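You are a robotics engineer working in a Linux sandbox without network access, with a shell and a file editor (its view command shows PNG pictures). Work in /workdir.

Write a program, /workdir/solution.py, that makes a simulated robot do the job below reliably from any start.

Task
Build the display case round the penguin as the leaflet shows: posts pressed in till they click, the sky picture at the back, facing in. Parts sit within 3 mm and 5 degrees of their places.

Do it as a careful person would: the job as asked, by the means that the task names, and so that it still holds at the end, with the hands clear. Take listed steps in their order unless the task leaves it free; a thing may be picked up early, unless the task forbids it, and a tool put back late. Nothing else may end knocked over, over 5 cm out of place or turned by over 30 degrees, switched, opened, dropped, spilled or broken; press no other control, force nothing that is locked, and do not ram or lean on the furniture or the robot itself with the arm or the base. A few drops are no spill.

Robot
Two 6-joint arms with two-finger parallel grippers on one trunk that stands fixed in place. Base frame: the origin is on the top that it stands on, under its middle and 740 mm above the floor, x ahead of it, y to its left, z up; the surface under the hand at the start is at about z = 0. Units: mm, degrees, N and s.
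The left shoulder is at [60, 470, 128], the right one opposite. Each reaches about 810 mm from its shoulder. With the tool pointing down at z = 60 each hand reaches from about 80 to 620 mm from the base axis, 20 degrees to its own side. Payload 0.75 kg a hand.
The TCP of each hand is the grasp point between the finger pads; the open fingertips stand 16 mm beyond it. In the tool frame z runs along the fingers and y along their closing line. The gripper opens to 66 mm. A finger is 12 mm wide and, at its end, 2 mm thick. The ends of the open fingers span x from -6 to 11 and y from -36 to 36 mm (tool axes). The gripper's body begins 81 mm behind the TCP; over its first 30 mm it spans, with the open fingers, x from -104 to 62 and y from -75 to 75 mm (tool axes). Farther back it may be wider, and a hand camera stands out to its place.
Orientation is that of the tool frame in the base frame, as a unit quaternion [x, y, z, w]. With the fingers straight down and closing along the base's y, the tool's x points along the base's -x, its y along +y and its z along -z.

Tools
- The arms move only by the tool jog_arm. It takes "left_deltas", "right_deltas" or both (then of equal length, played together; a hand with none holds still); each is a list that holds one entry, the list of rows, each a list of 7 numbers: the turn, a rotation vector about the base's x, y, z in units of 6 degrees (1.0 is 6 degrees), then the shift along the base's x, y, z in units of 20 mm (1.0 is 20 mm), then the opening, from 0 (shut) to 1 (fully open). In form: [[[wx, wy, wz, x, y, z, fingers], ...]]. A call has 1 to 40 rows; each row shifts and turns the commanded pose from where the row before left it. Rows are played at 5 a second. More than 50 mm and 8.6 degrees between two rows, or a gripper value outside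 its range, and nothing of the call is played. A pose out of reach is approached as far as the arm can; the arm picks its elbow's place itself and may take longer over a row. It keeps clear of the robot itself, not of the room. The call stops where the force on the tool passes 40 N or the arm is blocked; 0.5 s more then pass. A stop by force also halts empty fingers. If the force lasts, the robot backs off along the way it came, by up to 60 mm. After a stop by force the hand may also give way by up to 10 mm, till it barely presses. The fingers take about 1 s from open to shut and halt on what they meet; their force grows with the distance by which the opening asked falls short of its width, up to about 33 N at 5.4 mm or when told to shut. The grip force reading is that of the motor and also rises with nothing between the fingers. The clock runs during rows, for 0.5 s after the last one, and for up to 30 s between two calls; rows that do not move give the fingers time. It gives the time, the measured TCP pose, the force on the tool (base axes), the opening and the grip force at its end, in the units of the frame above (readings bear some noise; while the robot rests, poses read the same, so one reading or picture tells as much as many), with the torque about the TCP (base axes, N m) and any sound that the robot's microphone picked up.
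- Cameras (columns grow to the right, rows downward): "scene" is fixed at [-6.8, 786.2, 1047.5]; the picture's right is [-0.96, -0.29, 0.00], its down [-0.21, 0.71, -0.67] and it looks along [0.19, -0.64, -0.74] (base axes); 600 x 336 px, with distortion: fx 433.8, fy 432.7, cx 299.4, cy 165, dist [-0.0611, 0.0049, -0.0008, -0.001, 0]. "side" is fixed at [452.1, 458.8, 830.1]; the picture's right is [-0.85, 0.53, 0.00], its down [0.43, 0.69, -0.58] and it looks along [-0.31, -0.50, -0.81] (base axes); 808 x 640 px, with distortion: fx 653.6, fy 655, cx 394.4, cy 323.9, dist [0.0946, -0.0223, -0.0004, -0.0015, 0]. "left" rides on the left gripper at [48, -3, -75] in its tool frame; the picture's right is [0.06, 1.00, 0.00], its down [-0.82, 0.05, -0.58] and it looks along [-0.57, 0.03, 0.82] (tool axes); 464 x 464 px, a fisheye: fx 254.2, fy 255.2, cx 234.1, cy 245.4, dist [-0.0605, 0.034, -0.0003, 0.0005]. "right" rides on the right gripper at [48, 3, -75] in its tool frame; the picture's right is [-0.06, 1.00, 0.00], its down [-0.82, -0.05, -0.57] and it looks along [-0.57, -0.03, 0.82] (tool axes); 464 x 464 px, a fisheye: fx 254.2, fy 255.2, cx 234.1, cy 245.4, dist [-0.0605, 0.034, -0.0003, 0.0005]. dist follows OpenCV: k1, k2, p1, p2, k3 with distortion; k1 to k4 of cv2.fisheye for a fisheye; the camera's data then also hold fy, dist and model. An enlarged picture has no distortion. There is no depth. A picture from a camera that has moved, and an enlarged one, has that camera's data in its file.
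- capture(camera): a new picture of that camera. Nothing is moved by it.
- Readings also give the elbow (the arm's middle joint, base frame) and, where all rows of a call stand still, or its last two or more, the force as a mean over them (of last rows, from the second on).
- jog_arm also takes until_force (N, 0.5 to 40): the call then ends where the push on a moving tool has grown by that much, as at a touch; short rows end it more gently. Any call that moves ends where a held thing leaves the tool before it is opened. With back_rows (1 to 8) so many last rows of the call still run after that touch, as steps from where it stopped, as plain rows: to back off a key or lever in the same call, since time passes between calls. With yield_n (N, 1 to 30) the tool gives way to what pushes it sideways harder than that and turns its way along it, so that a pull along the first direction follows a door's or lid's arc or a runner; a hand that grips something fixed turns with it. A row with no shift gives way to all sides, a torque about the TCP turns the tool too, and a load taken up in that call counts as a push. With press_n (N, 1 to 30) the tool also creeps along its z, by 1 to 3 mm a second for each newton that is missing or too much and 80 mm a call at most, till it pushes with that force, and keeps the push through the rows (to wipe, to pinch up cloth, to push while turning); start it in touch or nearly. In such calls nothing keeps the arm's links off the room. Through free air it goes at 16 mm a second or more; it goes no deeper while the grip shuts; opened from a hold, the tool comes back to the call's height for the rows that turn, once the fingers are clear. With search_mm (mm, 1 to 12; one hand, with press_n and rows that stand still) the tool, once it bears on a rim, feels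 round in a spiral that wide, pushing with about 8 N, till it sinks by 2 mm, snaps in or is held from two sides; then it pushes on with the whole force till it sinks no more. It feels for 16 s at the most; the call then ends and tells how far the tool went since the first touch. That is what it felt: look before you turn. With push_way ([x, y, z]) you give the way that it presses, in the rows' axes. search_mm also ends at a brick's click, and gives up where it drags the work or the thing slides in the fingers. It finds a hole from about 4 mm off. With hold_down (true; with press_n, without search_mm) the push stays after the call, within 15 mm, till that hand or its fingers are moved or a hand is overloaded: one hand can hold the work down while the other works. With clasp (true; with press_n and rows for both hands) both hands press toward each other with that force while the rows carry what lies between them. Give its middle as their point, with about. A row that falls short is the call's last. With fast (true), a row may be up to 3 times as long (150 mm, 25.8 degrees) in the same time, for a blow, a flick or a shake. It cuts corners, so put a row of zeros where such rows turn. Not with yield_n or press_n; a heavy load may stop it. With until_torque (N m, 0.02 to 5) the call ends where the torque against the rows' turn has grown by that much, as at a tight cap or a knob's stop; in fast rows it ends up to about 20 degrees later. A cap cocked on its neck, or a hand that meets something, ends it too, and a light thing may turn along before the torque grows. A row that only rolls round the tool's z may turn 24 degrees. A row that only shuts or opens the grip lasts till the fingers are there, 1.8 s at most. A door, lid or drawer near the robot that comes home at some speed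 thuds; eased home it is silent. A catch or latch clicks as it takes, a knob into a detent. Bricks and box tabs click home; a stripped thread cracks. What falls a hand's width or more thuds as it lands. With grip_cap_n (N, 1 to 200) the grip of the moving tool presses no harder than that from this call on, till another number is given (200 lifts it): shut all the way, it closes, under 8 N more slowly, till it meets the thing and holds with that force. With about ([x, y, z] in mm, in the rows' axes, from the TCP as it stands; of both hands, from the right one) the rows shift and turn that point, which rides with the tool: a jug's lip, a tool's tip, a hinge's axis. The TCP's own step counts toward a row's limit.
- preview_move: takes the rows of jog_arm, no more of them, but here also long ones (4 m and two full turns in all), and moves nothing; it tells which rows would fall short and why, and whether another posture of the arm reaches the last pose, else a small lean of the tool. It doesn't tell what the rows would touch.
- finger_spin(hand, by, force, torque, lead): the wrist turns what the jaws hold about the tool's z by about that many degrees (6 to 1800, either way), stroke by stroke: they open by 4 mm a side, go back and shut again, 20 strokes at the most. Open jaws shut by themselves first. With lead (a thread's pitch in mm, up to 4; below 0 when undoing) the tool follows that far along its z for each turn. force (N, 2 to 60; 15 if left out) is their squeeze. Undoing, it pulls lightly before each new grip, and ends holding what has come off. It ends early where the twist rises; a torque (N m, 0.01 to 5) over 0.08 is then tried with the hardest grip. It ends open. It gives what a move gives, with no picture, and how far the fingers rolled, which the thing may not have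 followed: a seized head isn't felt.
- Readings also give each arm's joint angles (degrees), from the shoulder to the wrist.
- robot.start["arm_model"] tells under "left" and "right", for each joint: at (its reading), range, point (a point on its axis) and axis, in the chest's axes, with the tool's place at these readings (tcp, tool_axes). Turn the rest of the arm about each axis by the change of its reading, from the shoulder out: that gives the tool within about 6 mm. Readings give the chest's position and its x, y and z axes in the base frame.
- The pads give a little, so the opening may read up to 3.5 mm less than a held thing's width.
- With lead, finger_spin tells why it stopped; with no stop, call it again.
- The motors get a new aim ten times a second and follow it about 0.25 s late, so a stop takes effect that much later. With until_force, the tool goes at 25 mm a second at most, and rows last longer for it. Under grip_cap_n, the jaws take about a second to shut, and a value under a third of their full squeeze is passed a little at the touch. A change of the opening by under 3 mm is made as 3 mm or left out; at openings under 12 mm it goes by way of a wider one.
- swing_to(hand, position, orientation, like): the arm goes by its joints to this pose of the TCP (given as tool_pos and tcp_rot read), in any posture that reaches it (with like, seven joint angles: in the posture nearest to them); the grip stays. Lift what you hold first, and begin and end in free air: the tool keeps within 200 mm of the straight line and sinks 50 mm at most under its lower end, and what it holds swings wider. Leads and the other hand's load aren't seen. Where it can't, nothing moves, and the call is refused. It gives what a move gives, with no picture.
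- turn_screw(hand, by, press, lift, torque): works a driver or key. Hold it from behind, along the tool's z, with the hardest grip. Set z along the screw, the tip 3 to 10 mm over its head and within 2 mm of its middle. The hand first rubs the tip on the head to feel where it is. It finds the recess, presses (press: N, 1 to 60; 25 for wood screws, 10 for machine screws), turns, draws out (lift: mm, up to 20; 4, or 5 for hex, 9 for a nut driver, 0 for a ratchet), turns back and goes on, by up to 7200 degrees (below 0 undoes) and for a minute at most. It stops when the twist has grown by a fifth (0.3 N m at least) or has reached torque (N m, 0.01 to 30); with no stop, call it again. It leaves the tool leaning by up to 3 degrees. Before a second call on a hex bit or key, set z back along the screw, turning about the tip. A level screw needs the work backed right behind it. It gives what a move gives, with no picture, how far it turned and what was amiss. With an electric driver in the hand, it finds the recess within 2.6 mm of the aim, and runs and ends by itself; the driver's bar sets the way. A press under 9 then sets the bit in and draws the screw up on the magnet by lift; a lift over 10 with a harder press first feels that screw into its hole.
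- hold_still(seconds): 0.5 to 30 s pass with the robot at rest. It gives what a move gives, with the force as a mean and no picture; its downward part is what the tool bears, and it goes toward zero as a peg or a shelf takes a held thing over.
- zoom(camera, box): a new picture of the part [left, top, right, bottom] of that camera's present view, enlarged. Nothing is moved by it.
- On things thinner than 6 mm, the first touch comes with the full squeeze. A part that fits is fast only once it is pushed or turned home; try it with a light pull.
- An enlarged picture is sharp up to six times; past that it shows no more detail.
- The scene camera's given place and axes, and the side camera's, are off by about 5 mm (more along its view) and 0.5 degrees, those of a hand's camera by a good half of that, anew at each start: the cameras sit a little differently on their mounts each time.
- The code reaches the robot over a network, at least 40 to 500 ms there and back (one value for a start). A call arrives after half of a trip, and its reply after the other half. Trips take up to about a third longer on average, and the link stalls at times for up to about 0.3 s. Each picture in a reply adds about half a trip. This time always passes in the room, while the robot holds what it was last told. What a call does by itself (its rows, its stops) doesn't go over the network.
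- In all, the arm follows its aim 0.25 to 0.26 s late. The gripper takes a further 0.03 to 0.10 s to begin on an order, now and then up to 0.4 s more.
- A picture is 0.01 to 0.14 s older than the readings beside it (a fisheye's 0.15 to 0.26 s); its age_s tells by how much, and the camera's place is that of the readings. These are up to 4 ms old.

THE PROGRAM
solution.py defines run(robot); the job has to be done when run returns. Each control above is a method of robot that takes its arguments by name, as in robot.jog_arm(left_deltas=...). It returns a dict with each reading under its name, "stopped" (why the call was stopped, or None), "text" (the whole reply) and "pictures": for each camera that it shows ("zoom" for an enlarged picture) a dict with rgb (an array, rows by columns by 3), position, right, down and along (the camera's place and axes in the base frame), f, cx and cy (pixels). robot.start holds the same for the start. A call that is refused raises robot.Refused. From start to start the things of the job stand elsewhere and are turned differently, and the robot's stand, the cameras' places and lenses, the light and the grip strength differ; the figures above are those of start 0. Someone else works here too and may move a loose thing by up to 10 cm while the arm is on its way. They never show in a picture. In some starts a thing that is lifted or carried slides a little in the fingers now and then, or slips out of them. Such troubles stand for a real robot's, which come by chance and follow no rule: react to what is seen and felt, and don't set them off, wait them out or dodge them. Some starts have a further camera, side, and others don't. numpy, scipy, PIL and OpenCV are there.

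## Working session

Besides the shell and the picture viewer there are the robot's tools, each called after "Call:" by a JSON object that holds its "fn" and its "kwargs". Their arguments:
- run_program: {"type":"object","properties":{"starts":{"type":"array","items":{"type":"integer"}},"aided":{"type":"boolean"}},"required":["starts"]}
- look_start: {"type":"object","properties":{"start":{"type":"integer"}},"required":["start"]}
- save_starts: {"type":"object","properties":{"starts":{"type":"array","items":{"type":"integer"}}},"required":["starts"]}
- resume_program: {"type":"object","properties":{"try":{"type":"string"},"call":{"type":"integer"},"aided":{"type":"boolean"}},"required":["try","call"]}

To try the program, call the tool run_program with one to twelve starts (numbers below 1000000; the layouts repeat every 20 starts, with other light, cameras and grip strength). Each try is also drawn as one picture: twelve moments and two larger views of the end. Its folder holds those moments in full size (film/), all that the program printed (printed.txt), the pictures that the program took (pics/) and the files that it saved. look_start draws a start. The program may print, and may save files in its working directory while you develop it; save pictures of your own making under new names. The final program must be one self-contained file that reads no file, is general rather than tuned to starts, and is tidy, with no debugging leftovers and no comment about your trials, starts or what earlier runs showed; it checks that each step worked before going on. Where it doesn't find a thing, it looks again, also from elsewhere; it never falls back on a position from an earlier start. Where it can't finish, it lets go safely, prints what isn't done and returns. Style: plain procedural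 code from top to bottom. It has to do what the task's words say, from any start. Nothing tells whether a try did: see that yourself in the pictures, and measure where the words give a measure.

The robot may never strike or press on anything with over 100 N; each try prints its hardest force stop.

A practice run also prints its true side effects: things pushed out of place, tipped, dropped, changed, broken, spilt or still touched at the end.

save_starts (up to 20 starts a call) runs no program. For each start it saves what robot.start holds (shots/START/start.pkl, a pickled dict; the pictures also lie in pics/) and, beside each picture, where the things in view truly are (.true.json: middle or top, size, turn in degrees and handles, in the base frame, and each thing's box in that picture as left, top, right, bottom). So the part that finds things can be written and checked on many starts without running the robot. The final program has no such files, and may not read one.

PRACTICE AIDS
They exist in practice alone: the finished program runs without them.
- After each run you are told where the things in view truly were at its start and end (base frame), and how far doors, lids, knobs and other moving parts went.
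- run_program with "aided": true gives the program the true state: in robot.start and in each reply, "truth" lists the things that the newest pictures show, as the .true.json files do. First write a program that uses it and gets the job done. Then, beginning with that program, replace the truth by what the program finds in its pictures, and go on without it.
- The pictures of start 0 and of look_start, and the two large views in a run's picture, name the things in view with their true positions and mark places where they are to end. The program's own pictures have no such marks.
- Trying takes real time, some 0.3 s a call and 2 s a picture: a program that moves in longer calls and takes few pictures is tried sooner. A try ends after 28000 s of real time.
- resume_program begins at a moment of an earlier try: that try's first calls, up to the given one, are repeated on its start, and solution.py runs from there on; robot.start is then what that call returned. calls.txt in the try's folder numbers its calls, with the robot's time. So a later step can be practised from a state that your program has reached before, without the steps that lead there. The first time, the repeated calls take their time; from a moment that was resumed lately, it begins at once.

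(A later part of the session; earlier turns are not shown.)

```bash
cd /workdir/src; cat b_arm.py c_posts.py
```

```text
# ---------------------------------------------------------------- the arms
# A hand's true pose in the board's frame is its joint readings, corrected by what its camera
# last saw, run through the arm's model. Moves place the held part, or the TCP of an empty hand.
# A hand's origin is the pose that its part was taken from, and None while it is empty.

JOINTS = [0, 1, 3, 4, 5, 6]
DOWN = (0, 0, -1)
EMPTY = 0.7
FRICTION = np.radians([0.17, 0.75, 0.4, 0.2, 0.25, 0.18])
STIFFNESS = 1000 * np.array([100, 190, 300, 50, 100, 15])


def forward(hand, angles):
    """The tool's pose at these joint angles, and how it moves with each of them."""
    chain, axes, points = np.eye(4), [], []
    for axis, point, turn in zip(hand.axes, hand.points, angles - hand.zero):
        axes.append(chain[:3, :3] @ axis)
        points.append(apply(chain, point))
        chain = chain @ frame(point, axis * turn) @ shift(*-point)
    tool = chain @ hand.tool
    return tool, np.c_[axes, np.cross(axes, tool[:3, 3] - points)].T


def backward(hand, pose):
    """The joint angles, near the present ones, that put the tool at this pose."""
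    angles = hand.angles.copy()
    for _ in range(40):
        tool, jacobian = forward(hand, angles)
        step = np.linalg.solve(jacobian, gap(pose, tool))
        angles += step * min(1, 0.3 / (np.abs(step).max() + 1e-12))
        if np.abs(step).max() < 1e-6:
            return angles
    raise Trouble(f"a place is out of the {hand.name} hand's reach")


def read_pose(reply, name):
    pose = shift(*reply[name + "_tool_pos"])
    pose[:3, :3] = Rotation.from_quat(reply[name + "_tcp_rot"]).as_matrix()
    return pose


def listen(hand, reply):
    hand.kit.clicked |= "snap" in str(reply.get("heard"))


def take_readings(hand, reply):
    hand.angles = np.radians(reply[hand.name + "_joint angles"])[JOINTS]
    hand.angles = backward(hand, read_pose(reply, hand.name))
    hand.width = reply[hand.name + "_gripper_width"]
    hand.force = np.array(reply[hand.name + "_wrist_force"])
    listen(hand, reply)
    record(hand, reply)


def make_hand(robot, name, kit):
    start = robot.start
    model, chest = start["arm_model"][name], np.array(start["chest position"])
    tool = shift(*(model["tcp"] + chest))
    tool[:3, :3] = Rotation.from_matrix(np.transpose(model["tool_axes"])).as_matrix()
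    axes = np.array(model["axis"])[JOINTS]
    hand = SimpleNamespace(
        robot=robot, name=name, side=1 if name == "left" else -1, kit=kit,
        tool=tool, zero=np.radians(model["at"])[JOINTS],
        axes=axes / np.linalg.norm(axes, axis=1)[:, None], points=np.array(model["point"])[JOINTS] + chest,
        mount=inverse(read_pose(start, name)) @ make_view(start["pictures"][name]).given,
        shoulder=np.array(model["point"][1]) + chest, board=shift(300), error=np.zeros(6), sag=np.zeros(6),
        opening=1.0, held=np.eye(4), origin=None)
    take_readings(hand, start)
    hand.command = hand.angles.copy()
    return hand


def tool_of(hand):
    return inverse(hand.board) @ forward(hand, hand.angles + hand.error)[0]


def pose_of(hand):
    return tool_of(hand) @ hand.held


def angles_for(hand, pose):
    return backward(hand, hand.board @ pose @ inverse(hand.held)) - hand.error


def stretch(hand, tool):
    """How far the wrist is from the shoulder with the tool at this pose."""
    return np.linalg.norm(apply(hand.board @ tool, (0, 0, -200)) - hand.shoulder)


def play(hand, rows):
    """Plays rows of (turn in radians, shift in mm); tells whether nothing stopped them."""
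    rows = [[*map(float, np.degrees(row[:3]) / 6), *map(float, row[3:] / 20), hand.opening] for row in rows]
    reply = hand.robot.jog_arm(**{hand.name + "_deltas": [rows]})
    take_readings(hand, reply)
    if reply["stopped"]:
        take_readings(hand, hand.robot.hold_still(seconds=1))
        hand.command = hand.angles + hand.sag
    if hand.origin is not None and hand.width < EMPTY:
        release(hand, 40)
        raise Trouble(f"a part has slipped out of the {hand.name} hand")
    return not reply["stopped"]


def drive(hand, command, speed=60, rest=0):
    """Takes the motors' aim to these joint angles along a straight line; tells whether it got there."""
    way = gap(forward(hand, command)[0], forward(hand, hand.command)[0])
    span = max(np.linalg.norm(way[3:]), 250 * np.linalg.norm(way[:3]))
    count = max(2, int(np.ceil(5 * span / speed)))
    shares = np.ones(count) if count < 5 else np.r_[0.4, 0.8, np.ones(count - 3), 0.7, 0.4, 0.2]
    rows = [way * share / shares.sum() for share in shares] + [np.zeros(6)] * rest
    hand.command = command
    return all(play(hand, rows[first:first + 40]) for first in range(0, len(rows), 40))


def move(hand, goal, speed=150):
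    """Goes through free air in one stroke, allowing for the joints' sag and friction."""
    angles = angles_for(hand, goal)
    push = np.clip(2 * (angles - hand.angles), -FRICTION, FRICTION)
    if not drive(hand, angles + hand.sag + push, speed, rest=1):
        raise Trouble(f"the {hand.name} hand was stopped on its way")
    lag = hand.command - hand.angles
    hand.sag = np.clip(hand.sag + np.clip(lag - hand.sag - push, -FRICTION / 2, FRICTION / 2),
                       lag - FRICTION, lag + FRICTION)


def nudge(hand, by, turn=(0, 0, 0), point=(0, 0, 0)):
    """Shifts the motors' aim and turns it about a point of the held part.

    The shoulder has much friction, so its aim jumps most of that when it has to turn back.
    """
    aimed = inverse(hand.board) @ forward(hand, hand.command + hand.error)[0] @ hand.held
    place = apply(aimed, point)
    command = angles_for(hand, frame(place + by, turn) @ shift(*-place) @ aimed)
    wish = command[1] - hand.command[1]
    if abs(wish) > 0.001:
        slack = np.sign(wish) * (command - hand.angles - hand.sag)[1]
        command[1] += np.sign(wish) * max(0, 0.85 * FRICTION[1] - slack)
    drive(hand, command)
    if hand.force[2] < 3.5:
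        lag = hand.command - hand.angles
        hand.sag = np.clip(hand.sag, lag - FRICTION, lag + FRICTION)


def miss_of(hand, goal, point=(0, 0, 0)):
    """The turn still worth making and the shift that a point of the part lacks to its goal."""
    miss = gap(goal @ shift(*point), pose_of(hand) @ shift(*point))
    return miss[:3] - np.clip(miss[:3], -0.004, 0.004), miss[3:]


def glide(hand, goal, way, stride=2.5, point=(0, 0, 0), limit=6):
    """Creeps along a way to the goal, steering all the while; tells whether it got there.

    Joints that keep turning one way follow small corrections, while joints at rest stick.
    It gives up where the hand is borne up by more than limit newtons, or stays behind its aim.
    """
    way = np.array(way) / np.linalg.norm(way)
    ahead, load = 0, 0
    turn, miss = miss_of(hand, goal, point)
    while miss @ way > 0.6:
        before = miss @ way
        step = min(stride, max(1.2, 0.45 * before))
        aside = 0.5 * (miss - before * way)
        nudge(hand, step * way + aside * min(1, step / (np.linalg.norm(aside) + 1e-9)), 0.5 * turn, point)
        turn, miss = miss_of(hand, goal, point)
        ahead = max(0, ahead + step - (before - miss @ way))
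        load = 0.3 * load + 0.7 * hand.force[2]
        trace("glide", hand, goal, point, ahead)
        if load > limit or ahead > 25:
            return False
    return True


def bear_down(hand, angles, force, point=(0, 0, 0)):
    """Aims the soft joints so that, from these angles, a point of the part pushes straight down."""
    tool, jacobian = forward(hand, angles)
    push = np.array([0, 0, -force])
    lever = tool[:3, :3] @ apply(hand.held, point)
    drive(hand, angles + hand.sag + jacobian.T @ np.r_[np.cross(lever, push), push] / STIFFNESS)


def peck(hand, goal, point, tries):
    """Glides a point of the part down to its goal. While it lands on a rim, it eases off and
    aims at the next of the tries, which are sideways shifts. Tells whether it got there."""
    for x, y in tries:
        if glide(hand, goal @ shift(x, y), DOWN, 1.6, point, 5):
            return True
        say("peck")
        bear_down(hand, hand.angles, 0)
        nudge(hand, (0, 0, 4))
    return False


def grip(hand, width, rows):
    hand.opening = width / 66
    play(hand, [np.zeros(6)] * rows)


def clasp(hand, part, hold, width):
    """Shuts the fingers on a part of this pose and width; tells whether they hold it."""
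    grip(hand, 0, 4)
    trace("taken", hand, part @ hold, (0, 0, 0), hand.reply[hand.name + "_grasp_force"])
    if not max(EMPTY, width - 3.5) < hand.width < width + 1.5:
        grip(hand, width + 24, 4)
        return False
    hand.held, hand.origin = inverse(hold), tool_of(hand) @ inverse(hold)
    return True


def release(hand, width):
    hand.held, hand.origin = np.eye(4), None
    grip(hand, width, 4)


def snapshot(hand):
    reply = hand.robot.capture(camera=hand.name)
    listen(hand, reply)
    view = make_view(reply["pictures"][hand.name])
    view.pose = tool_of(hand) @ hand.mount
    return view


def close_up(hand, view, points):
    """An enlarged picture of these points, taken from where view was."""
    pixels = pixels_of(view, points)
    size = np.array(view.image.shape[1::-1])
    half = min(max(np.ptp(pixels, axis=0).max() / 2 + 8, size.min() / 12), size.min() / 2 - 1)
    middle = np.clip((pixels.min(0) + pixels.max(0)) / 2, half, size - half)
    box = [int(round(side)) for side in (*(middle - half), *(middle + half))]
    enlarged = make_view(hand.robot.zoom(camera=hand.name, box=box)["pictures"]["zoom"])
    enlarged.pose = view.pose @ inverse(view.given) @ enlarged.given
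    return enlarged


def sight_board(hand, spans):
    """A view that shows the board, and the board's fit in it. The board is sought as far afield as
    each of the spans in turn, and the hand rises and draws back after each picture that fails."""
    for span in spans:
        view = snapshot(hand)
        board = find_board(view, hand.kit.case, span)
        if board is not None:
            return view, board
        say("LOST", span)
        note("lost", hand, view)
        move(hand, shift(z=25) @ pose_of(hand), 60)
        move(hand, shift(*-40 * view.pose[:2, 2]) @ pose_of(hand), 60)
    raise Trouble(f"the {hand.name} hand's camera does not see the board")


def look(hand, *details):
    """Takes a picture, and a close-up of each set of points, and learns from the board in them
    where the hand truly is. Gives the views."""
    wide, board = sight_board(hand, (0, 108, 108))
    views, eye = [wide, *(close_up(hand, wide, points) for points in details)], wide.pose[:3, 3]
    if details:
        board = fit(board.pose, views, board_model(hand.kit.case), eye, (1, 1, 1, 3, 3, 3), (2, 1.5))
    for view in views:
        view.pose = inverse(board.pose) @ view.pose
    moved = (eye - wide.pose[:3, 3])[:2]
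    if np.linalg.norm(moved) > 40:
        say("BOARD MOVED", moved)
        for each in hand.kit.hands:
            each.board = each.board @ shift(*moved)
    hand.error = backward(hand, hand.board @ wide.pose @ inverse(hand.mount)) - hand.angles
    for view in views:  # debug
        note("look", hand, view, board)
    return views


def calibrate(hand):
    """Finds how the camera sits beside the fingers and where the board lies."""
    move(hand, aim((0, 160 * hand.side, 240), 0, 0))
    for _ in range(5):
        view = snapshot(hand)
        view.pose = hand.mount
        fingers = fit(np.eye(4), [view], finger_model(hand.width), np.zeros(3), (0.3, 0.3, 0.3, 4, 4, 4),
                      (8, 8, 6, 4, 3, 2, 1.5))
        say("fingers", round(fingers.edge_share, 2))
        if fingers.edge_share >= 0.75:
            break
        move(hand, shift(-15, 25 * hand.side, 10) @ pose_of(hand))
    else:
        raise Trouble(f"the {hand.name} hand's camera does not make out its fingers")
    hand.mount = inverse(fingers.pose) @ hand.mount
    view, board = sight_board(hand, (108, 108, 156, 156))
    note("calibrate", hand, view, board)
    camera = inverse(board.pose) @ view.pose
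    x, y, _ = (hand.board @ view.pose)[:3, 3] - camera[:3, 3]
    hand.board = shift(x, y)
    hand.error = backward(hand, hand.board @ camera @ inverse(hand.mount)) - hand.angles


def park(hand):
    """Rises and goes to the hand's own side. From there an empty hand overlooks the case."""
    spot = np.array([0, 230 * hand.side, 275])
    rise = spot[2] - tool_of(hand)[2, 3]
    if rise > 0:
        move(hand, shift(z=rise) @ pose_of(hand), 80)
    if hand.origin is None:
        grip(hand, 66, 1)
        move(hand, aim(spot, -90 * hand.side, 10))
    else:
        move(hand, shift(*spot - tool_of(hand)[:3, 3]) @ pose_of(hand))


# ---------------------------------------------------------------- the plinth

def watch(hand, place, heading):
    """Sends an empty hand to look down at a place on the case from its own side."""
    move(hand, shift(*apply(hand.kit.case, place)) @ spin(z=-heading * hand.side) @ aim((-135, 0, 85), 0, 38))


def fit_plinth(guess, *views):
    result = fit(guess, views, lambda eye, reach: [("walnut", plinth_edges(eye))], guess[:3, 3],
                 (0.01, 0.01, 5, 5, 5, 0.01), (14, 10, 6, 4, 2.5, 1.5)[2 * (len(views) - 1):])
    tell("case", result, guess)
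    return result


def find_case(hand):
    """Seeks the plinth, which stands loose, all round its last place; tells whether it is seen."""
    kit = hand.kit
    view = look(hand)[0]
    guesses = [kit.case] + [guess @ shift(z=-31) for guess in square_guesses(view, 31, 5)]
    results = [fit_plinth(guess, view) for guess in guesses if np.linalg.norm(gap(guess, kit.case)[3:]) < 120]
    result = max(results, key=lambda each: each.edges * each.edge_share)
    if result.edges < 20 or result.edge_share < 0.5:
        return False
    kit.case = result.pose
    return True


def see_case(hand, *points):
    """Follows small shifts of the plinth. Gives a close-up of it and of the points."""
    kit = hand.kit
    corners = apply(kit.case, [(x, y, z) for x in (-70, 70) for y in (-70, 70) for z in (9, 70)])
    view = look(hand, [*corners, *points])[1]
    result = fit_plinth(kit.case, view)
    if result.edges < 15 or result.edge_share < 0.55:
        raise Trouble("the plinth is not to be seen")
    kit.case = result.pose
    return view


# ---------------------------------------------------------------- the posts
# A post's frame has its origin in the middle of its foot.

POST_HOLD = aim((0, 0, 95), -90, 42) @ shift(z=-10)
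POST_LEAN = spin(x=-4.5, y=-4.5)
POST_SHAFT = [(x, y, z) for x in (-5.5, 5.5) for y in (-5.5, 5.5) for z in range(40, 66, 2)]


def post_model(eye, reach):
    """The lower part of a post: its outline and, if one faces the eye, a groove."""
    body = outline((-8, -8, 0, 8, 8, 124), eye, 4, 0.5)
    bearing = np.degrees(np.arctan2(eye[1], eye[0]))
    facing = 90 * round(bearing / 90)
    groove = np.concatenate([edge((8, 2.2 * side, 16), (8, 2.2 * side, 72), (0, side, 0), 8) for side in (1, -1)])
    model = [("any", body[body[:, 0, 2] < 72])]
    return model + [("dark", groove @ spin(z=facing)[:3, :3].T)] * int(abs(bearing - facing) < 15)


def see_held_post(hand, other):
    """Finds, from both hands' cameras, how the post sits in the fingers; tells whether it could."""
    ends = [(0, 0, -25), (0, 0, 75)]
    views = [see_case(other, *apply(pose_of(hand), ends)), look(hand, apply(pose_of(hand), ends))[1]]
    hand.kit.case = fit_plinth(hand.kit.case, *views).pose
    tool = tool_of(hand)
    gripped = tool @ inverse(POST_HOLD)
    marked = [(view, likeness(view, apply(pose_of(hand), POST_SHAFT))) for view in views]
    guess, clearness = find_slid(gripped, tool, post_model, marked, (-3, -1.5, 0, 1.5, 3))
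    result = fit(guess, views, post_model, apply(guess, (0, 0, 90)), (1.5, 0.5, 0.4, 0.4, 1.5, 1.5), (3, 2, 1.2, 0.8))
    tell(f"post {clearness:.2f}", result, gripped)
    note("post", hand, None, result)
    if clearness < 0.4 or result.edge_share < 0.65:
        return False
    hand.held = inverse(tool) @ result.pose
    return True


def take_post(hand, place):
    post = shift(*place, 9)
    hold = post @ POST_HOLD
    for _ in range(3):
        move(hand, shift(0, 30, 80) @ hold)
        look(hand)
        grip(hand, 40, 1)
        move(hand, shift(0, 20, 24) @ hold, 80)
        look(hand)
        glide(hand, hold, (0, -20, -24), 6)
        grip(hand, 14, 4)
        if clasp(hand, post, POST_HOLD, 16):
            move(hand, shift(z=35) @ post, 40)
            move(hand, shift(z=152) @ post)
            return
    raise Trouble("a post is not in its rack")


def enter_socket(hand, socket):
    """Dips the low corner of a leaning post into the socket and slides it, barely pressing, into
    the socket's corner, where the foot drops in; tells whether it did."""
    above = socket @ shift(1.3, -0.9, 0) @ POST_LEAN
    if np.linalg.norm(miss_of(hand, above)[1][:2]) > 5:
        return False
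    glide(hand, above, DOWN, 3, limit=5)
    for _ in range(12):
        turn, miss = miss_of(hand, socket @ shift(-0.3, 0.7, 0) @ POST_LEAN)
        if miss[2] > 3:
            return glide(hand, socket @ shift(0.3, 0.2, -7) @ POST_LEAN, DOWN, 1.6, limit=9)
        nudge(hand, (*0.6 * miss[:2], np.clip(0.3 * (hand.force[2] - 5.5), -1, 0.6)), 0.3 * turn)
        trace("slide", hand, socket @ POST_LEAN)
    return False


def press_post(hand, socket):
    """Sets an entered post upright and presses it down till it clicks or slides in the fingers."""
    for _ in range(8):
        turn, miss = miss_of(hand, socket)
        if np.abs(turn).max() < 0.008:
            break
        nudge(hand, (*0.6 * miss[:2], -1.0 if miss[2] < 11 else 0), 0.6 * turn)
        trace("right", hand, socket)
    for force in range(6, 37, 3):
        upright = shift(z=-miss_of(hand, socket)[1][2]) @ socket
        bear_down(hand, angles_for(hand, upright), force)
        trace("press", hand, socket, (0, 0, 0), force)
        if hand.kit.clicked or miss_of(hand, socket)[1][2] > 17 or hand.force[2] > 32:
            break
    bear_down(hand, hand.angles, 0)


def set_post(hand, other, socket):
    """Puts the held post in a socket, presses it till it clicks and lets go."""
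    kit = hand.kit
    kit.clicked = False
    move(hand, kit.case @ shift(socket[0, 3], max(socket[1, 3], 0), 161))
    see_case(other)
    look(hand)
    for _ in range(4):
        move(hand, kit.case @ socket @ shift(z=42) @ POST_LEAN, 100)
        if not see_held_post(hand, other):
            say("NOT SEEN")
            move(other, shift(z=15) @ pose_of(other))
            continue
        glide(hand, kit.case @ socket @ shift(1.3, -0.9, 15) @ POST_LEAN, DOWN, 5)
        if see_held_post(hand, other) and enter_socket(hand, kit.case @ socket):
            press_post(hand, kit.case @ socket)
        if kit.clicked:
            break
        say("NOT IN")
    else:
        raise Trouble("a post does not click into its socket")
    release(hand, 40)
    move(hand, shift(0, 20, 90) @ pose_of(hand), 80)


def fit_post(left, right, place, socket):
    say("POST", socket[:2, 3])
    x, y, _ = socket[:3, 3]
    watch(right, (x, y, 120), 105 if x > 0 and y > 0 else 62)
    if left.origin is None:
        take_post(left, place)
    set_post(left, right, socket)
```

```bash
cd /workdir/src; cat d_panes.py e_lid.py f_job.py; cat x11.py; cat mk
```

```text
# ---------------------------------------------------------------- the panes
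# A pane's frame has its origin in the middle of its lower edge, x along that edge and z up.
# A slot is the pose of a pane that is just entering its grooves.

SLOTS = {"back": shift(52, 0, 141) @ spin(z=90), "right": shift(0, -52, 141),
         "left": shift(0, 52, 141), "front": shift(-52, 0, 141) @ spin(z=90)}
WATCHED_FROM = {"back": 42, "right": 65, "left": 65, "front": 128}
PANE = (-48, -1.5, 0, 48, 1.5, 109)
FAR, NEAR = (48, 0, 0), (-48, 0, 0)
PANE_LEAN = spin(y=4)
AROUND_SLOT = [(x, 0, z) for x in (-64, 64) for z in (-25, 50)]


def find_sky(hand):
    """The place in the rack of the pane that shows a yellow sun in a blue sky toward the front."""
    ring = np.array([(0, np.cos(angle), np.sin(angle)) for angle in np.arange(12) * np.pi / 6])
    for spot in ((-110, -240, 240), (-140, -230, 215), (-70, -260, 235)):
        move(hand, aim(spot, 5, 20))
        view = look(hand)[0]
        scores = []
        for x, y in RACKED_PANES:
            sun, sky = (np.median(blueness(sample(view.image, pixels_of(view, ring * radius + (x, y - 25, 101)))))
                        for radius in (4, 16))
            scores.append(sky - sun if sky > 0.1 else 0)
        say("sky", np.round(scores, 2))
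        if max(scores) > 0.25:
            return RACKED_PANES[int(np.argmax(scores))]
    raise Trouble("the sky picture is not to be seen")


def racked_pane(hand, place):
    return shift(*place, 13) @ spin(z=-90 * hand.side)


def pane_hold(tilt):
    """The deepest hold at this tilt that keeps the fingers off the post under them."""
    return aim((0, 0, 55 + 0.9 * tilt), 0, tilt)


def plan_pane(hands, place, slot):
    """The hand and the hold that take a pane to its slot without stretching an arm too far."""
    plans = []
    for hand in hands:
        poses = shift(z=35) @ racked_pane(hand, place), hand.kit.case @ slot @ shift(z=12) @ PANE_LEAN
        for tilt in range(39, 55, 3):
            farthest = max(stretch(hand, pose @ pane_hold(tilt)) for pose in poses)
            plans.append((max(farthest, 550) + 0.5 * tilt, hand, pane_hold(tilt)))
    return min(plans, key=lambda plan: plan[0])[1:]


def take_pane(hand, place, hold):
    pane = racked_pane(hand, place)
    for _ in range(3):
        for height in (130, 85):
            move(hand, pane @ shift(-70 if hand.name == "left" else -35, 0, height) @ pane_hold(39))
            look(hand)
        grip(hand, 30, 1)
        move(hand, pane @ shift(-15, 0, 40) @ hold, 80)
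        glide(hand, pane @ hold, pane[:3, :3] @ (15, 0, -40), 6)
        grip(hand, 8, 3)
        if clasp(hand, pane, hold, 3):
            return
    raise Trouble("a pane is not in its rack")


def lift_pane(hand):
    move(hand, shift(z=35) @ hand.origin, 40)
    move(hand, shift(0, 75 if hand.name == "left" else 0, 165) @ hand.origin)


def follow_posts(kit, views, near, count, screens, reaches):
    """Finds where the case stands from the plinth and the posts nearest to a place on top of it.
    screens are boxes that may hide them."""
    posts = sorted(SET_POSTS, key=lambda box: np.linalg.norm(np.add(box[:2], 8) - near[:2]))[:count]

    def model(eye, reach):
        edges = np.concatenate([outline(box, eye, 4, 0.5) for box in posts])
        parts = [("any", edges[(edges[:, 0, 2] > 80) & (edges[:, 0, 2] < 139)]), ("walnut", plinth_edges(eye))]
        return [(kind, edges[~hidden(edges[:, 0] + edges[:, 2], eye, [*SET_POSTS, *screens])])
                for kind, edges in parts]

    result = fit(kit.case, views, model, apply(kit.case, near), (0.01, 0.01, 1, 2, 2, 0.01), reaches)
    tell("posts", result, kit.case)
    if result.edge_share < 0.5:
        raise Trouble("the posts are not to be seen")
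    kit.case = result.pose


def pane_model(placing, kind):
    """The outline of a pane that has this pose in the case's frame, but for what the fingers hide."""
    def model(eye, reach):
        edges = outline(PANE, eye, 4, 0.3)
        x, _, z = edges[:, 0].T
        edges = edges[z < np.where((abs(eye[1]) < 15) & (x < 0), 100, 70)]
        return [(kind, edges[~hidden(apply(placing, edges[:, 0]), apply(placing, eye), SET_POSTS, 1)])]

    return model


def see_held_pane(hand, other, slot, kind, before):
    """Finds, from both hands' cameras, where the posts stand and how the pane sits in the fingers;
    tells whether it could. before holds the other hand's views from before the pane came.

    The pads keep the pane flat, so it is sought in their plane. The holding hand sees it edge on
    and faintly, so its views only refine what the other hand finds.
    """
    kit = hand.kit
    own = look(hand, apply(kit.case @ slot, [(52, -14, -25), (52, 14, -25), (48, 0, 50)]))
    wide, close = look(other, apply(kit.case @ slot, AROUND_SLOT))
    tool = tool_of(hand)
    swing = np.degrees(np.arctan2(hand.held[0, 2], hand.held[2, 2]))
    pane = tool @ shift(hand.held[0, 3], 0, hand.held[2, 3]) @ spin(y=swing)
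    follow_posts(kit, [wide, close], slot[:3, 3], 4, [], (5, 3, 2, 1.5, 1))
    corners = apply(inverse(kit.case) @ pane, [(x, 0, z) for x in (-48, 48) for z in (0, 109)])
    screen = (*corners.min(0) - 2.5, *corners.max(0) + 2.5)
    follow_posts(kit, [*own, wide, close], slot[:3, 3], 2, [screen], (1.5, 1))
    model = pane_model(inverse(kit.case) @ pane, kind)
    change = np.min([change_of(wide, view) for view in before], axis=0)
    results = [fit(guess, [close], model, tool[:3, 3], (0.01, 1.5, 0.01, 1.5, 0.01, 1.5), (2, 1.5, 1))
               for guess in (pane, find_slid(pane, tool, model, [(wide, change)], [0])[0])]
    best = max(results, key=lambda each: each.edges)
    result = fit(best.pose, [*own, close], model, tool[:3, 3], (0.25, 1.5, 0.25, 1.5, 0.3, 1.5), (0.8, 0.6))
    say("pane", gap(inverse(pane) @ result.pose, np.eye(4)) * DEG, *[each.edges for each in results], round(best.edge_share, 2))
    note("pane", hand, None, result, change=(change * 255).astype(np.uint8), prior=pane)
    if best.edge_share < 0.55:
        return False
    hand.held = inverse(tool) @ result.pose
    return True


def leaning(slot, corner, along, height):
    """The pose of a leaning pane that has one corner at this place in the slot."""
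    return slot @ shift(along, 0, height) @ PANE_LEAN @ shift(*-np.array(corner))


def enter_slot(hand, slot):
    """Leads a leaning pane in by its far corner, then by its near one, and sets it upright;
    tells whether nothing stopped it."""
    tries = [(0, 0), (0, 0.8), (0, -0.8), (0, 1.6), (0, -1.6)]
    return (np.linalg.norm(miss_of(hand, leaning(slot, FAR, 47.4, 10), FAR)[1][:2]) < 3
            and peck(hand, leaning(slot, FAR, 47.4, -4), FAR, tries)
            and peck(hand, leaning(slot, NEAR, -47.6, -5), NEAR, tries)
            and glide(hand, slot @ shift(z=-12) @ spin(y=1), DOWN, 2, limit=8))


def in_grooves(hand, slot):
    """Whether both lower corners of the held pane lie in the grooves."""
    corners = apply(inverse(slot) @ pose_of(hand), [FAR, NEAR])
    say("corners", corners.ravel())
    return (corners[:, 2] < -3).all() and (np.abs(corners - [FAR, NEAR])[:, :2] < 2.5).all()


def lower_pane(hand, slot):
    """Lowers an entered pane onto the plinth."""
    for _ in range(4):
        glide(hand, slot @ shift(z=-25), DOWN, 4)
        glide(hand, slot @ shift(z=-112), DOWN, 10)
        bear_down(hand, hand.angles, 0)
        trace("seated", hand, slot @ shift(z=-110))
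        if miss_of(hand, slot @ shift(z=-110))[1][2] > -8:
            return
    raise Trouble("a pane sticks in its grooves")


def set_pane(hand, other, slot, kind, before):
    """Slides the held pane down the grooves of a slot and lets go."""
    kit = hand.kit
    move(hand, kit.case @ slot @ shift(z=36) @ PANE_LEAN)
    look(hand)
    for height in (28, 40, 34, 46):
        move(hand, leaning(kit.case @ slot, FAR, 47.4, height), 60)
        if not see_held_pane(hand, other, slot, kind, before):
            say("NOT SEEN")
            continue
        glide(hand, leaning(kit.case @ slot, FAR, 47.4, 10), DOWN, 3, FAR)
        if (see_held_pane(hand, other, slot, kind, before) and enter_slot(hand, kit.case @ slot)
                and see_held_pane(hand, other, slot, kind, before) and in_grooves(hand, kit.case @ slot)):
            break
        say("NOT IN")
        bear_down(hand, hand.angles, 0)
        move(hand, shift(z=25) @ pose_of(hand), 40)
    else:
        raise Trouble("a pane does not go into its grooves")
    try:
        lower_pane(hand, kit.case @ slot)
    except Trouble:
        if hand.origin is not None:
            raise
    release(hand, 20)
    away = shift(*(kit.case @ slot)[:3, :3] @ (-15, 0, 60))
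    move(hand, away @ pose_of(hand), 80)
    grip(hand, 66, 1)
    move(hand, away @ pose_of(hand))


def fit_pane(left, right, place, side):
    """Takes a pane to one side of the case. Gives the hand that watched."""
    slot, kit = SLOTS[side], left.kit
    holding = [each for each in kit.hands if each.origin is not None]
    hand, hold = plan_pane(holding or (kit.hands if side == "left" else [right]), place, slot)
    other = left if hand is right else right
    say("PANE", side, hand.name, hold[:3, 3])
    if hand is left and not holding:
        move(right, aim((60, -380, 260), 45, 10))
        take_pane(hand, place, hold)
        lift_pane(hand)
        move(hand, kit.case @ shift(-100, 120, 180) @ spin(z=-45))
        look(hand)
    if side == "right" and not holding:
        move(right, aim((0, -260, 260), 70, 30))
    watch(other, slot[:3, 3], WATCHED_FROM[side])
    before = [snapshot(other)]
    if hand.origin is None:
        take_pane(hand, place, hold)
        before.append(snapshot(other))
        lift_pane(hand)
    set_pane(hand, other, slot, "any" if side == "back" else "tinted", before)
    return other


def pane_home(hand, slot):
    """Whether a pane's upper edge is seen level with the tops of the posts."""
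    view = look(hand, apply(slot, AROUND_SLOT))[1]
    points = np.stack(np.meshgrid(np.linspace(-34, 34, 70), [0], np.linspace(-3, 3, 13), indexing="ij"), -1)
    colours = np.log(sample(smooth(view), pixels_of(view, apply(slot, points[:, 0]))) + 10)
    steps = np.linalg.norm(np.median(colours[:, 3:] - colours[:, :-3], axis=0), axis=1)
    say("home", round(steps.max(), 3))
    return steps.max() > 0.09


def check_pane(hand, side):
    """Makes sure, from up to three places, that a pane is all the way down."""
    slot = SLOTS[side]
    for height in (0, 30, 60):
        watch(hand, slot[:3, 3] + (0, 0, height), WATCHED_FROM[side])
        if pane_home(hand, hand.kit.case @ slot):
            return
    raise Trouble("a pane is not seen to be down")


# ---------------------------------------------------------------- the lid
# The lid's frame has its origin in the middle of its underside.

LID = (-65.8, -65.8, 0.2, 65.8, 65.8, 7.8)
KNOB = np.concatenate([edge((10.1, -1.5, 26), (10.1, 1.5, 26), (1, 0, 0), 3) @ spin(z=angle)[:3, :3]
                       for angle in range(0, 360, 18)])
LID_SEAT = shift(z=140.5)


def lid_model(eye, reach):
    return [("walnut", outline(LID, eye, 6, 0.3))]


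def fit_lid(guess, view):
    """The lid's pose if it lies at about guess, with its brass knob; else None.
    It lies level, unless it hangs over the board's edge."""
    def model(eye, reach):
        return [*lid_model(eye, reach), ("brass", KNOB)]

    results = []
    for spread in ((0.01, 0.01, 4, 8, 8, 0.01), (3, 3, 4, 8, 8, 2)):
        rough = fit(guess, [view], model, guess[:3, 3], spread, (12, 8, 5, 3))
        results.append(fit(rough.pose, [view], model, guess[:3, 3], (1, 1, 1, 2, 2, 1), (2, 1.5)))
    result = max(results, key=lambda each: each.edges)
    knob = match(view, result.pose, "brass", KNOB, 1.5)
    tell("lid", result, guess)
    say("knob", knob and np.isfinite(knob[2]).sum(), result.pose[:3, 3], yaw_of(result.pose))
    if result.edges < 50 or result.edge_share < 0.6 or not knob or np.isfinite(knob[2]).sum() < 12:
        return None
    return result.pose @ spin(z=-90 * round((yaw_of(result.pose) - 5) / 90))


def find_lid(hand):
    for x, y in ((-50, 255), (-50, 170), (-50, 340), (-130, 270), (30, 270)):
        move(hand, aim((x, y, 250), -90, 0))
        view = look(hand)[0]
        for guess in square_guesses(view, 17, 4):
            lid = fit_lid(guess @ shift(z=-8), view)
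            if lid is not None:
                return lid
    raise Trouble("the lid is not to be seen")


def plan_lid(hand, lid):
    """The hold that neither folds the arm too tightly at the knob nor stretches it too far over the case."""
    holds = [aim((0, 0, 21.5), -55, tilt) @ shift(-1, 0, -8) for tilt in (30, 24, 18, 12)]
    over_case = hand.kit.case @ LID_SEAT @ shift(z=45)
    return min(holds, key=lambda hold: max(stretch(hand, over_case @ hold), 565) - min(stretch(hand, lid @ hold), 170))


def reach_lid(hand, lid):
    """Closes in on the knob, looking on the way; tells whether the fingers hold it."""
    hold = plan_lid(hand, lid)
    say("hold", np.degrees(np.arccos(-hold[2, 2])))
    move(hand, lid @ shift(-12, 16, 100) @ hold)
    grip(hand, 48, 1)
    lid = fit_lid(lid, look(hand)[0])
    if lid is None:
        return False
    move(hand, lid @ shift(-9, 12, 36) @ hold, 80)
    lid = fit_lid(lid, snapshot(hand))
    if lid is None or not glide(hand, lid @ hold, lid[:3, :3] @ (9, -12, -36), 6):
        return False
    grip(hand, 20, 4)
    return clasp(hand, lid, hold, 21)


def take_lid(hand):
    for _ in range(4):
        if reach_lid(hand, find_lid(hand)):
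            move(hand, shift(z=30) @ hand.origin, 40)
            move(hand, shift(*hand.origin[:2, 3], 185) @ spin(z=yaw_of(hand.origin)))
            return
        move(hand, shift(z=60) @ pose_of(hand), 80)
    raise Trouble("the lid's knob cannot be gripped")


def see_top(hand, lid):
    """Looks at the top of the case from two sides. Follows the posts, and gives the lid's pose
    if it is near the one given; else None."""
    kit = hand.kit
    top = [(x, y, z) for x in (-68, 68) for y in (-68, 68) for z in (80, 175)]
    views = []
    for heading in sorted((48, 115), key=lambda each: -apply(spin(z=-each), tool_of(hand)[:3, 2])[0]):
        watch(hand, (0, 0, 185), heading)
        views += look(hand, apply(kit.case, top))
    height = (inverse(kit.case) @ lid)[2, 3]
    screens = [(-69, -69, height - 3, 69, 69, height + 11), (50, -48, 31, 54, 48, 141)]
    follow_posts(kit, views, LID_SEAT[:3, 3], 4, screens, (5, 3, 2, 1.5, 1))
    result = fit(lid, views[1::2], lid_model, lid[:3, 3], (4, 4, 4, 6, 6, 6), (14, 10, 6, 3, 2, 1.2, 0.8))
    tell("lid", result, lid)
    note("lid", hand, None, result)
    return result.pose if result.edge_share > 0.55 else None


def see_held_lid(hand, other):
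    lid = see_top(other, pose_of(hand))
    if lid is not None:
        hand.held = inverse(tool_of(hand)) @ lid
    return lid is not None


def set_lid(hand, other):
    """Lowers the held lid onto the pegs and lets go."""
    kit = hand.kit
    move(hand, kit.case @ LID_SEAT @ shift(z=45))
    tries = [(0, 0), (0, 0), (0.7, 0.7), (-0.7, 0.7), (-0.7, -0.7), (0.7, -0.7)]
    for _ in range(4):
        move(hand, kit.case @ LID_SEAT @ shift(z=36), 60)
        if not see_held_lid(hand, other):
            say("NOT SEEN")
            continue
        glide(hand, kit.case @ LID_SEAT @ shift(z=17), DOWN, 3)
        if see_held_lid(hand, other) and peck(hand, kit.case @ LID_SEAT @ shift(z=2), (0, 0, 0), tries):
            break
        say("NOT IN")
    else:
        raise Trouble("the lid does not go onto the pegs")
    glide(hand, kit.case @ LID_SEAT @ shift(z=-3), DOWN, 1.6, limit=5)
    trace("seated", hand, kit.case @ LID_SEAT)
    bear_down(hand, hand.angles, 0)
    release(hand, 40)
    move(hand, shift(-10, 15, 60) @ pose_of(hand), 80)


def fit_the_lid(left, right):
    say("LID")
    park(left)
    watch(right, (0, 0, 185), 48)
    if left.origin is None:
        take_lid(left)
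    set_lid(left, right)


def check_lid(left, right):
    """Makes sure that the lid lies flat on the posts; if it lies amiss, it is set again."""
    kit = left.kit
    if left.origin is not None:
        fit_the_lid(left, right)
    for _ in range(3):
        lid = see_top(right, kit.case @ LID_SEAT)
        if lid is None:
            continue
        miss = gap(lid, kit.case @ LID_SEAT)
        say("FINAL", miss * DEG)
        if np.linalg.norm(miss[:3]) < np.radians(1.5) and np.linalg.norm(miss[3:]) < 2.5:
            return
        watch(right, (0, 0, 185), 48)
        if reach_lid(left, lid):
            move(left, shift(z=40) @ pose_of(left), 40)
            set_lid(left, right)
    raise Trouble("the lid is not seen to lie on the posts")


# ---------------------------------------------------------------- the job

def survey(kit):
    """Takes both hands aside and finds the case anew."""
    for hand in kit.hands:
        park(hand)
    for hand in kit.hands:
        if hand.origin is None and find_case(hand):
            break


def persist(kit, step, *arguments):
    """Does a step. If it goes wrong, the hands draw back, look again and take it up anew."""
    for _ in range(3):
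        try:
            return step(*arguments)
        except Trouble as trouble:  # debug
            say("RETRY", trouble)
            survey(kit)  # debug
        except Trouble:
            survey(kit)
    return step(*arguments)


def put_back(hand):
    """Returns the held part to where it was taken from."""
    for aside, height in ((75, 165), (0, 36)):
        move(hand, shift(0, aside * hand.side, height) @ hand.origin)
        with suppress(Trouble):
            look(hand)
    peck(hand, shift(z=1) @ hand.origin, (0, 0, 0), [(0, 0), (1, 1), (-1, 1), (-1, -1), (1, -1)])
    trace("back", hand, hand.origin)
    bear_down(hand, hand.angles, 0)
    release(hand, hand.width + 20)


def build(kit, undone):
    """Builds the case, and strikes each part off the list once it is in place."""
    left, right = kit.hands
    calibrate(left)
    calibrate(right)
    sky = persist(kit, find_sky, right)
    clear = [place for place in RACKED_PANES if place != sky]
    survey(kit)
    for place, (x, y) in zip(RACKED_POSTS, SOCKETS):
        persist(kit, fit_post, left, right, place, shift(x, y, 31))
        undone.pop(0)
    survey(kit)
    for place, side in ((sky, "back"), (clear[2], "left"), (clear[0], "right"), (clear[1], "front")):
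        watcher = persist(kit, fit_pane, left, right, place, side)
        persist(kit, check_pane, watcher, side)
        undone.pop(0)
    persist(kit, fit_the_lid, left, right)
    persist(kit, check_lid, left, right)
    undone.pop(0)


def run(robot):
    kit = SimpleNamespace(case=np.eye(4), clicked=False)
    kit.hands = [make_hand(robot, name, kit) for name in ("left", "right")]
    undone = ["back right post", "front right post", "front left post", "back left post",
              "sky pane", "left pane", "right pane", "front pane", "lid"]
    try:
        build(kit, undone)
        print("The display case is built.")
    except (Trouble, robot.Refused) as trouble:
        say("TROUBLE", trouble)
        print(f"Stopped, since {trouble}. Not done: {', '.join(undone)}.")
    for hand in sorted(kit.hands, key=lambda each: each.origin is not None):
        with suppress(Trouble, robot.Refused):
            park(hand)
            if hand.origin is not None:
                put_back(hand)
                park(hand)


RNG = np.random.default_rng()
PLAN = dict(count=0, when={int(RNG.integers(1, 5)), int(RNG.integers(5, 9)), 9})
plain_clasp = clasp


def clasp(hand, part, hold, width):
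    held = plain_clasp(hand, part, hold, width)
    PLAN["count"] += held
    if held and PLAN["count"] in PLAN["when"]:
        r, a, yaw = RNG.uniform([8, 0, -12], [70, 6.28, 12])
        hand.kit.case = shift(r * np.cos(a), r * np.sin(a)) @ hand.kit.case @ spin(z=yaw)
        say("   !! INJECT case", round(r), round(np.degrees(a)), round(yaw))
    return held


plain_plan = plan_lid


def plan_lid(hand, lid):
    if hand.board[1, 3] > 25 or (hand.board[0, 3] < 300 and hand.board[1, 3] > -25):
        say("   !! INJECT tilt 12")
        return aim((0, 0, 21.5), -55, 12) @ shift(-1, 0, -8)
    return plain_plan(hand, lid)
#!/bin/bash
# mk [extra.py] : debug build ; mk final : stripped build
cd /workdir/src
if [ "$1" = final ]; then cat a_base.py b_arm.py c_posts.py d_panes.py e_lid.py f_job.py | grep -vE '^\s*(say|tell|note|trace|record)\(|# debug$' > ../solution.py
else cat a_base.py b_arm.py c_posts.py d_panes.py e_lid.py f_job.py z_debug.py $1 > ../solution.py; fi
python3 ../dev/lint.py ../solution.py
```

```bash
cd /workdir; sed -n '/PANE back/,/PANE left/p' runs/033_start332/say.txt | grep -vE 'glide|slide' | cut -c1-200 | head -90; cat src/z_debug.py
```

```text
 274   322 n64  PANE back right [ 0.   0.  90.1]
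 293   345 n66    taken  r -0.0 -0.1 0.1 | -1.0 0.2 -0.4 F 0.1 0.3 1.6 w 1.9 25.5
 293   345 n66     !! INJECT case 29 189 8
 303   354 n71  posts [-0.    0.   -0.19 -0.2   0.37  0.  ] e 109 0.53
 303   354 n71  posts [-0.    0.   -0.12  0.27 -0.14  0.  ] e 87 0.49
 303   354 n71  RETRY the posts are not to be seen
 309   365 n72  case [-0.   -0.   -7.83 13.88  4.44 -0.  ] e 25 0.41
 309   365 n72  case [  0.     0.    -0.    -2.52 -12.96   0.  ] e 30 0.49
 309   365 n72  case [  0.    -0.    -7.98   0.39 -12.06  -0.  ] e 27 0.44
 309   365 n72  PANE back right [ 0.   0.  90.1]
 318   373 n77  posts [-0.   -0.   -1.48 -2.13  3.45 -0.  ] e 101 0.51
 318   373 n77  posts [-0.   -0.   -0.41  1.05 -0.32 -0.  ] e 88 0.50
 318   373 n77  pane [ 0.08 -2.47 -0.1   4.12  0.1  -5.02] 9 44 0.98
 331   384 n82  posts [ 0.   -0.    0.56 -1.3   0.28 -0.  ] e 98 0.49
 331   384 n82  RETRY the posts are not to be seen
 337   395 n83  case [-0.   -0.   -5.68 13.09  1.53 -0.  ] e 26 0.43
 337   395 n83  case [  0.     0.    -0.31  -0.99 -11.75   0.  ] e 31 0.51
 337   395 n83  case [ -0.    -0.    -8.15  10.96 -13.29   0.  ] e 28 0.45
 337   395 n83  PANE back right [ 0.   0.  90.1]
 346   404 n88  posts [ 0.   -0.    0.03  2.69 -1.55 -0.  ] e 121 0.64
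 346   404 n88  posts [ 0.    0.    0.63 -1.93  1.05  0.  ] e 100 0.58
 346   404 n88  pane [ 0.06  0.02 -0.15 -0.54  0.15 -0.26] 45 45 0.98
 356   412 n93  posts [ 0.   -0.   -0.69  2.1  -1.09 -0.  ] e 114 0.61
 356   412 n93  posts [ 0.   -0.   -0.14  0.34 -0.19 -0.  ] e 87 0.51
 356   412 n93  pane [ 0.09  0.04 -0.13  0.36  0.14 -0.22] 52 52 0.98
 356   412 n94  NOT IN
 363   417 n98  posts [ 0.   -0.    0.19  0.11 -0.4  -0.  ] e 116 0.62
 363   417 n98  posts [ 0.    0.    0.41 -2.08  1.57  0.  ] e 106 0.61
 363   417 n98  pane [ 0.1  -0.02 -0.11 -0.05  0.16  0.55] 39 39 1.0
 378   430 n103 posts [ 0.   -0.   -0.46  1.52 -0.72 -0.  ] e 111 0.59
 378   430 n103 posts [ 0.    0.   -0.16  0.52 -0.3  -0.  ] e 84 0.49
 378   430 n103 RETRY the posts are not to be seen
 384   441 n104 case [ 0.    0.    0.36 -3.01  1.07  0.  ] e 29 0.48
 384   441 n104 case [  0.     0.     0.01  -1.85 -12.93   0.  ] e 29 0.48
 384   441 n104 case [ -0.    -0.     1.39   2.39 -11.73   0.  ] e 21 0.34
 384   441 n104 PANE back right [ 0.   0.  90.1]
 393   449 n109 posts [ 0.   -0.    0.15 -0.29 -0.44 -0.  ] e 113 0.60
 393   449 n109 posts [ 0.    0.    0.41 -1.44  0.96  0.  ] e 98 0.60
 393   449 n109 pane [ 0.08  0.01 -0.13 -0.15  0.15 -0.24] 44 44 1.0
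 402   456 n114 posts [ 0.    0.   -0.38  1.27 -0.73 -0.  ] e 111 0.59
 402   456 n114 posts [ 0.    0.    0.34 -1.2   0.68  0.  ] e 95 0.59
 402   456 n114 pane [-0.02 -0.13 -0.15 -0.42  0.19 -0.59] 50 50 0.98
 426   478 n119 posts [-0.    0.   -0.49  1.5  -0.71  0.  ] e 123 0.65
 426   478 n119 posts [ 0.    0.    0.15 -0.5   0.25  0.  ] e 88 0.60
 426   478 n119 pane [ 0.04 -0.5  -0.24  0.46  0.19 -0.66] 42 39 0.93
 426   478 n120 corners [ 49.85  -0.69 -20.36 -46.06  -1.48 -16.19]
 442   496 n120   seated r 0.4 0.2 0.0 | -1.7 1.6 -3.6 F 1.4 1.8 1.2 w 1.9
 449   504 n122 home 0.004
 452   506 n124 home 0.286
 452   506 n124 PANE left right [ 0.   0.  92.8]


import pickle
np.set_printoptions(precision=2, suppress=True, linewidth=200)
NOTES = []
DEG = np.array([57.296] * 3 + [1] * 3)
DEBUG = SimpleNamespace(calls=0, clock=0.0, hands={})


class Counted:
    def __init__(self, robot):
        self.inner = robot

    def __getattr__(self, name):
        thing = getattr(self.inner, name)
        if name in ("start", "Refused"):
            return thing

        def call(**arguments):
            DEBUG.calls += 1
            return thing(**arguments)
        return call


def record(hand, reply):
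    DEBUG.clock = reply["clock"]
    DEBUG.hands[hand.name] = hand
    hand.reply = {k: v for k, v in reply.items() if k not in ("pictures", "truth")}
    if reply.get("heard") or reply.get("stopped"):
        say("   !!", hand.name, reply.get("heard"), reply.get("stopped"))


def note(tag, hand, view=None, result=None, **more):
    entry = dict(tag=tag, hand=hand.name, clock=DEBUG.clock, call=DEBUG.calls, pose=tool_of(hand), mount=hand.mount,
                 width=hand.width, held=hand.held, case=hand.kit.case, **more)
    if view is not None:
        entry["view"] = {**vars(view), "image": view.image.astype(np.uint8)}
    if result is not None:
        entry["result"] = {k: v for k, v in vars(result).items() if k != "found"}
    NOTES.append(entry)


def say(*words):
    with open("say.txt", "a") as f:
        print(f"{DEBUG.calls:4d} {DEBUG.clock:5.0f} n{len(NOTES) - 1:<3d}", *words, file=f)


def trace(tag, hand, goal, point=(0, 0, 0), *more):
    e = -gap(goal @ shift(*point), pose_of(hand) @ shift(*point)) * DEG
    say(f"  {tag:6}", hand.name[0], " ".join(f"{x:.1f}" for x in e[:3]), "|", " ".join(f"{x:.1f}" for x in e[3:]), "F", *hand.force,
        *(["w", hand.width] if tag != "glide" else []), *[np.round(m, 1) for m in more])


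def tell(tag, result, reference):
    say(tag, gap(result.pose, reference) * DEG, f"e {result.edges} {result.edge_share:.2f}")


plain_run = run


def run(robot):
    try:
        plain_run(Counted(robot))
    finally:
        pickle.dump(dict(notes=NOTES), open("notes.pkl", "wb"))
```

```bash
cd /workdir; cat dev/nm.py; cat dev/u.py; cat dev/t50.py; ls dev
```

```text
"""montage of notes: run [filter] [first] [last]"""
from u import *
def load(run):
    D=pickle.load(open(f'/workdir/runs/{run}/notes.pkl','rb'))
    for n in D['notes']:
        if 'view' in n: n['v']=SimpleNamespace(**{**n['view'],'image':n['view']['image'].astype(np.float32)})
    return D
if __name__=='__main__':
    N=load(sys.argv[1])['notes']; I=eval(sys.argv[2]) if len(sys.argv)>2 else range(len(N)); ims=[]
    for i in I:
        n=N[i]
        if 'v' not in n: continue
        im=paint(n['v'],scale=1); cv2.putText(im,f"{i%len(N)} {n['tag']} {n['hand'][0]} {n['clock']:.0f}",(5,20),0,.6,(0,0,255),2); ims.append(im)
    sheet(ims)
import sys,pickle,time,os
sys.path[:0]=['/workdir/src','/workdir/dev']
import a_base
from a_base import *
from common import *
np.set_printoptions(precision=2,suppress=True,linewidth=170)
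DEG=np.array([57.296]*3+[1]*3)
def toolT(r,h):
    T=shift(*r[h+'_tool_pos']); T[:3,:3]=Rotation.from_quat(r[h+'_tcp_rot']).as_matrix(); return T
def paint(v,found=(),scale=2,gain=1):
    im=cv2.resize(np.clip(v.image[:,:,::-1]*gain,0,255).astype(np.uint8),None,fx=scale,fy=scale,interpolation=cv2.INTER_CUBIC).copy()
    for kind,o,w in found:
        if w is not v: continue
        for q,off in zip(o[5],o[2]):
            a=(q[:2]+.5)*scale-.5
            if np.isnan(off): cv2.circle(im,tuple(int(x) for x in a*8),8,(0,0,255),-1,cv2.LINE_AA,3)
            else:
                cv2.line(im,tuple(int(x) for x in a*8),tuple(int(x) for x in (a+q[2:]*off*scale)*8),(0,255,255),1,cv2.LINE_AA,3); cv2.circle(im,tuple(int(x) for x in a*8),8,(0,255,0),-1,cv2.LINE_AA,3)
    return im
def sheet(ims,n=4,name='/workdir/dev/t.png'):
    ims=list(ims)
    while len(ims)%n: ims.append(ims[0]*0)
    cv2.imwrite(name,np.vstack([np.hstack(ims[i:i+n]) for i in range(0,len(ims),n)]))
def brief(r): return 'none' if r is None else f"e {r.edges} {r.edge_share:.2f} l {r.lines} {r.line_share:.2f}"
from nm import *
exec(open('/workdir/src/d_panes.py').read().split('def racked_pane')[0])
exec(open('/workdir/src/e_lid.py').read().split('def fit_lid')[0])
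N=load('023_start15')['notes']
def draw(im,v,pose,box,col,s):
    c=np.array(box,float).reshape(2,3)
    for a in range(3):
        i,j=(a+1)%3,(a+2)%3
        for p in (0,1):
            for q in (0,1):
                A=c[0].copy();A[i]=c[p,i];A[j]=c[q,j];B=A.copy();B[a]=c[1,a]
                px=(pixels_of(v,apply(pose,np.linspace(A,B,12)))+.5)*s-.5
                cv2.polylines(im,[(px*8).astype(np.int32)],False,col,1,cv2.LINE_AA,3)
def circ(im,v,pose,c,r,col,s):
    t=np.linspace(0,6.29,30); P=np.c_[c[0]+r*np.cos(t),c[1]+r*np.sin(t),0*t+c[2]]
    px=(pixels_of(v,apply(pose,P))+.5)*s-.5
    cv2.polylines(im,[(px*8).astype(np.int32)],False,col,1,cv2.LINE_AA,3)
if __name__=='__main__':
    v=N[56]['v']; lid=N[57]['result']['pose']; case=N[57]['case']
    r=fit(lid,[v],lid_model,lid[:3,3],(2,2,2,3,3,3),(1.2,.8))
    s=3
    im=paint(v,r.found,scale=s,gain=1.5)
    for x,y in SOCKETS:
        circ(im,v,lid,(x,y,8),3.2,(255,255,0),s); circ(im,v,case,(x,y,148),2.5,(255,0,255),s)
    for b in SET_POSTS: draw(im,v,case,b,(255,0,255),s)
    draw(im,v,case,PLINTH,(255,0,255),s)
    cv2.imwrite('t.png',im)
common.py
e10.py
e9.py
ed.py
entry.py
k1.py
k2.py
kin.py
lib0.py
lint.py
m_left.png
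m_right.png
m_scene.png
m_side.png
mont.py
nm.py
o71.txt
o73.pkl
o74.pkl
o77.npy
o81.pkl
o84.pkl
o85.pkl
o94.pkl
o95.pkl
poses006.pkl
poses007.pkl
poses6.pkl
r1.py
sm
sv
t.png
t1.py
t10.py
t11.py
t12.py
t13.py
t14.py
t15.py
t16.py
t17.py
t18.py
t19.py
t2.py
t20.py
t21.py
t22.py
t23.py
t24.py
t25.py
t26.py
t27.py
t28.py
t29.py
t3.py
t30.py
t31.py
t32.py
t4.py
t40.py
t41.py
t42.py
t43.py
t44.py
t45.py
t46.py
t47.py
t48.py
t5.py
t50.py
t51.py
t52.py
t53.py
t54.py
t55.py
t56.py
t57.py
t58.py
t59.py
t6.py
t60.py
t61.py
t62.py
t63.py
t64.py
t65.py
t66.py
t67.py
t7.py
t70.py
t71.py
t72.py
t73.py
t74.py
t75.py
t76.py
t77.py
t78.py
t79.py
t80.py
t81.py
t82.py
t83.py
t84.py
t85.py
t86.py
t87.py
t88.py
t89.py
t9.py
t90.py
t91.py
t92.py
t93.py
t94.py
t95.py
t96.py
u.py
v0.py
v1.py
v2.py
```

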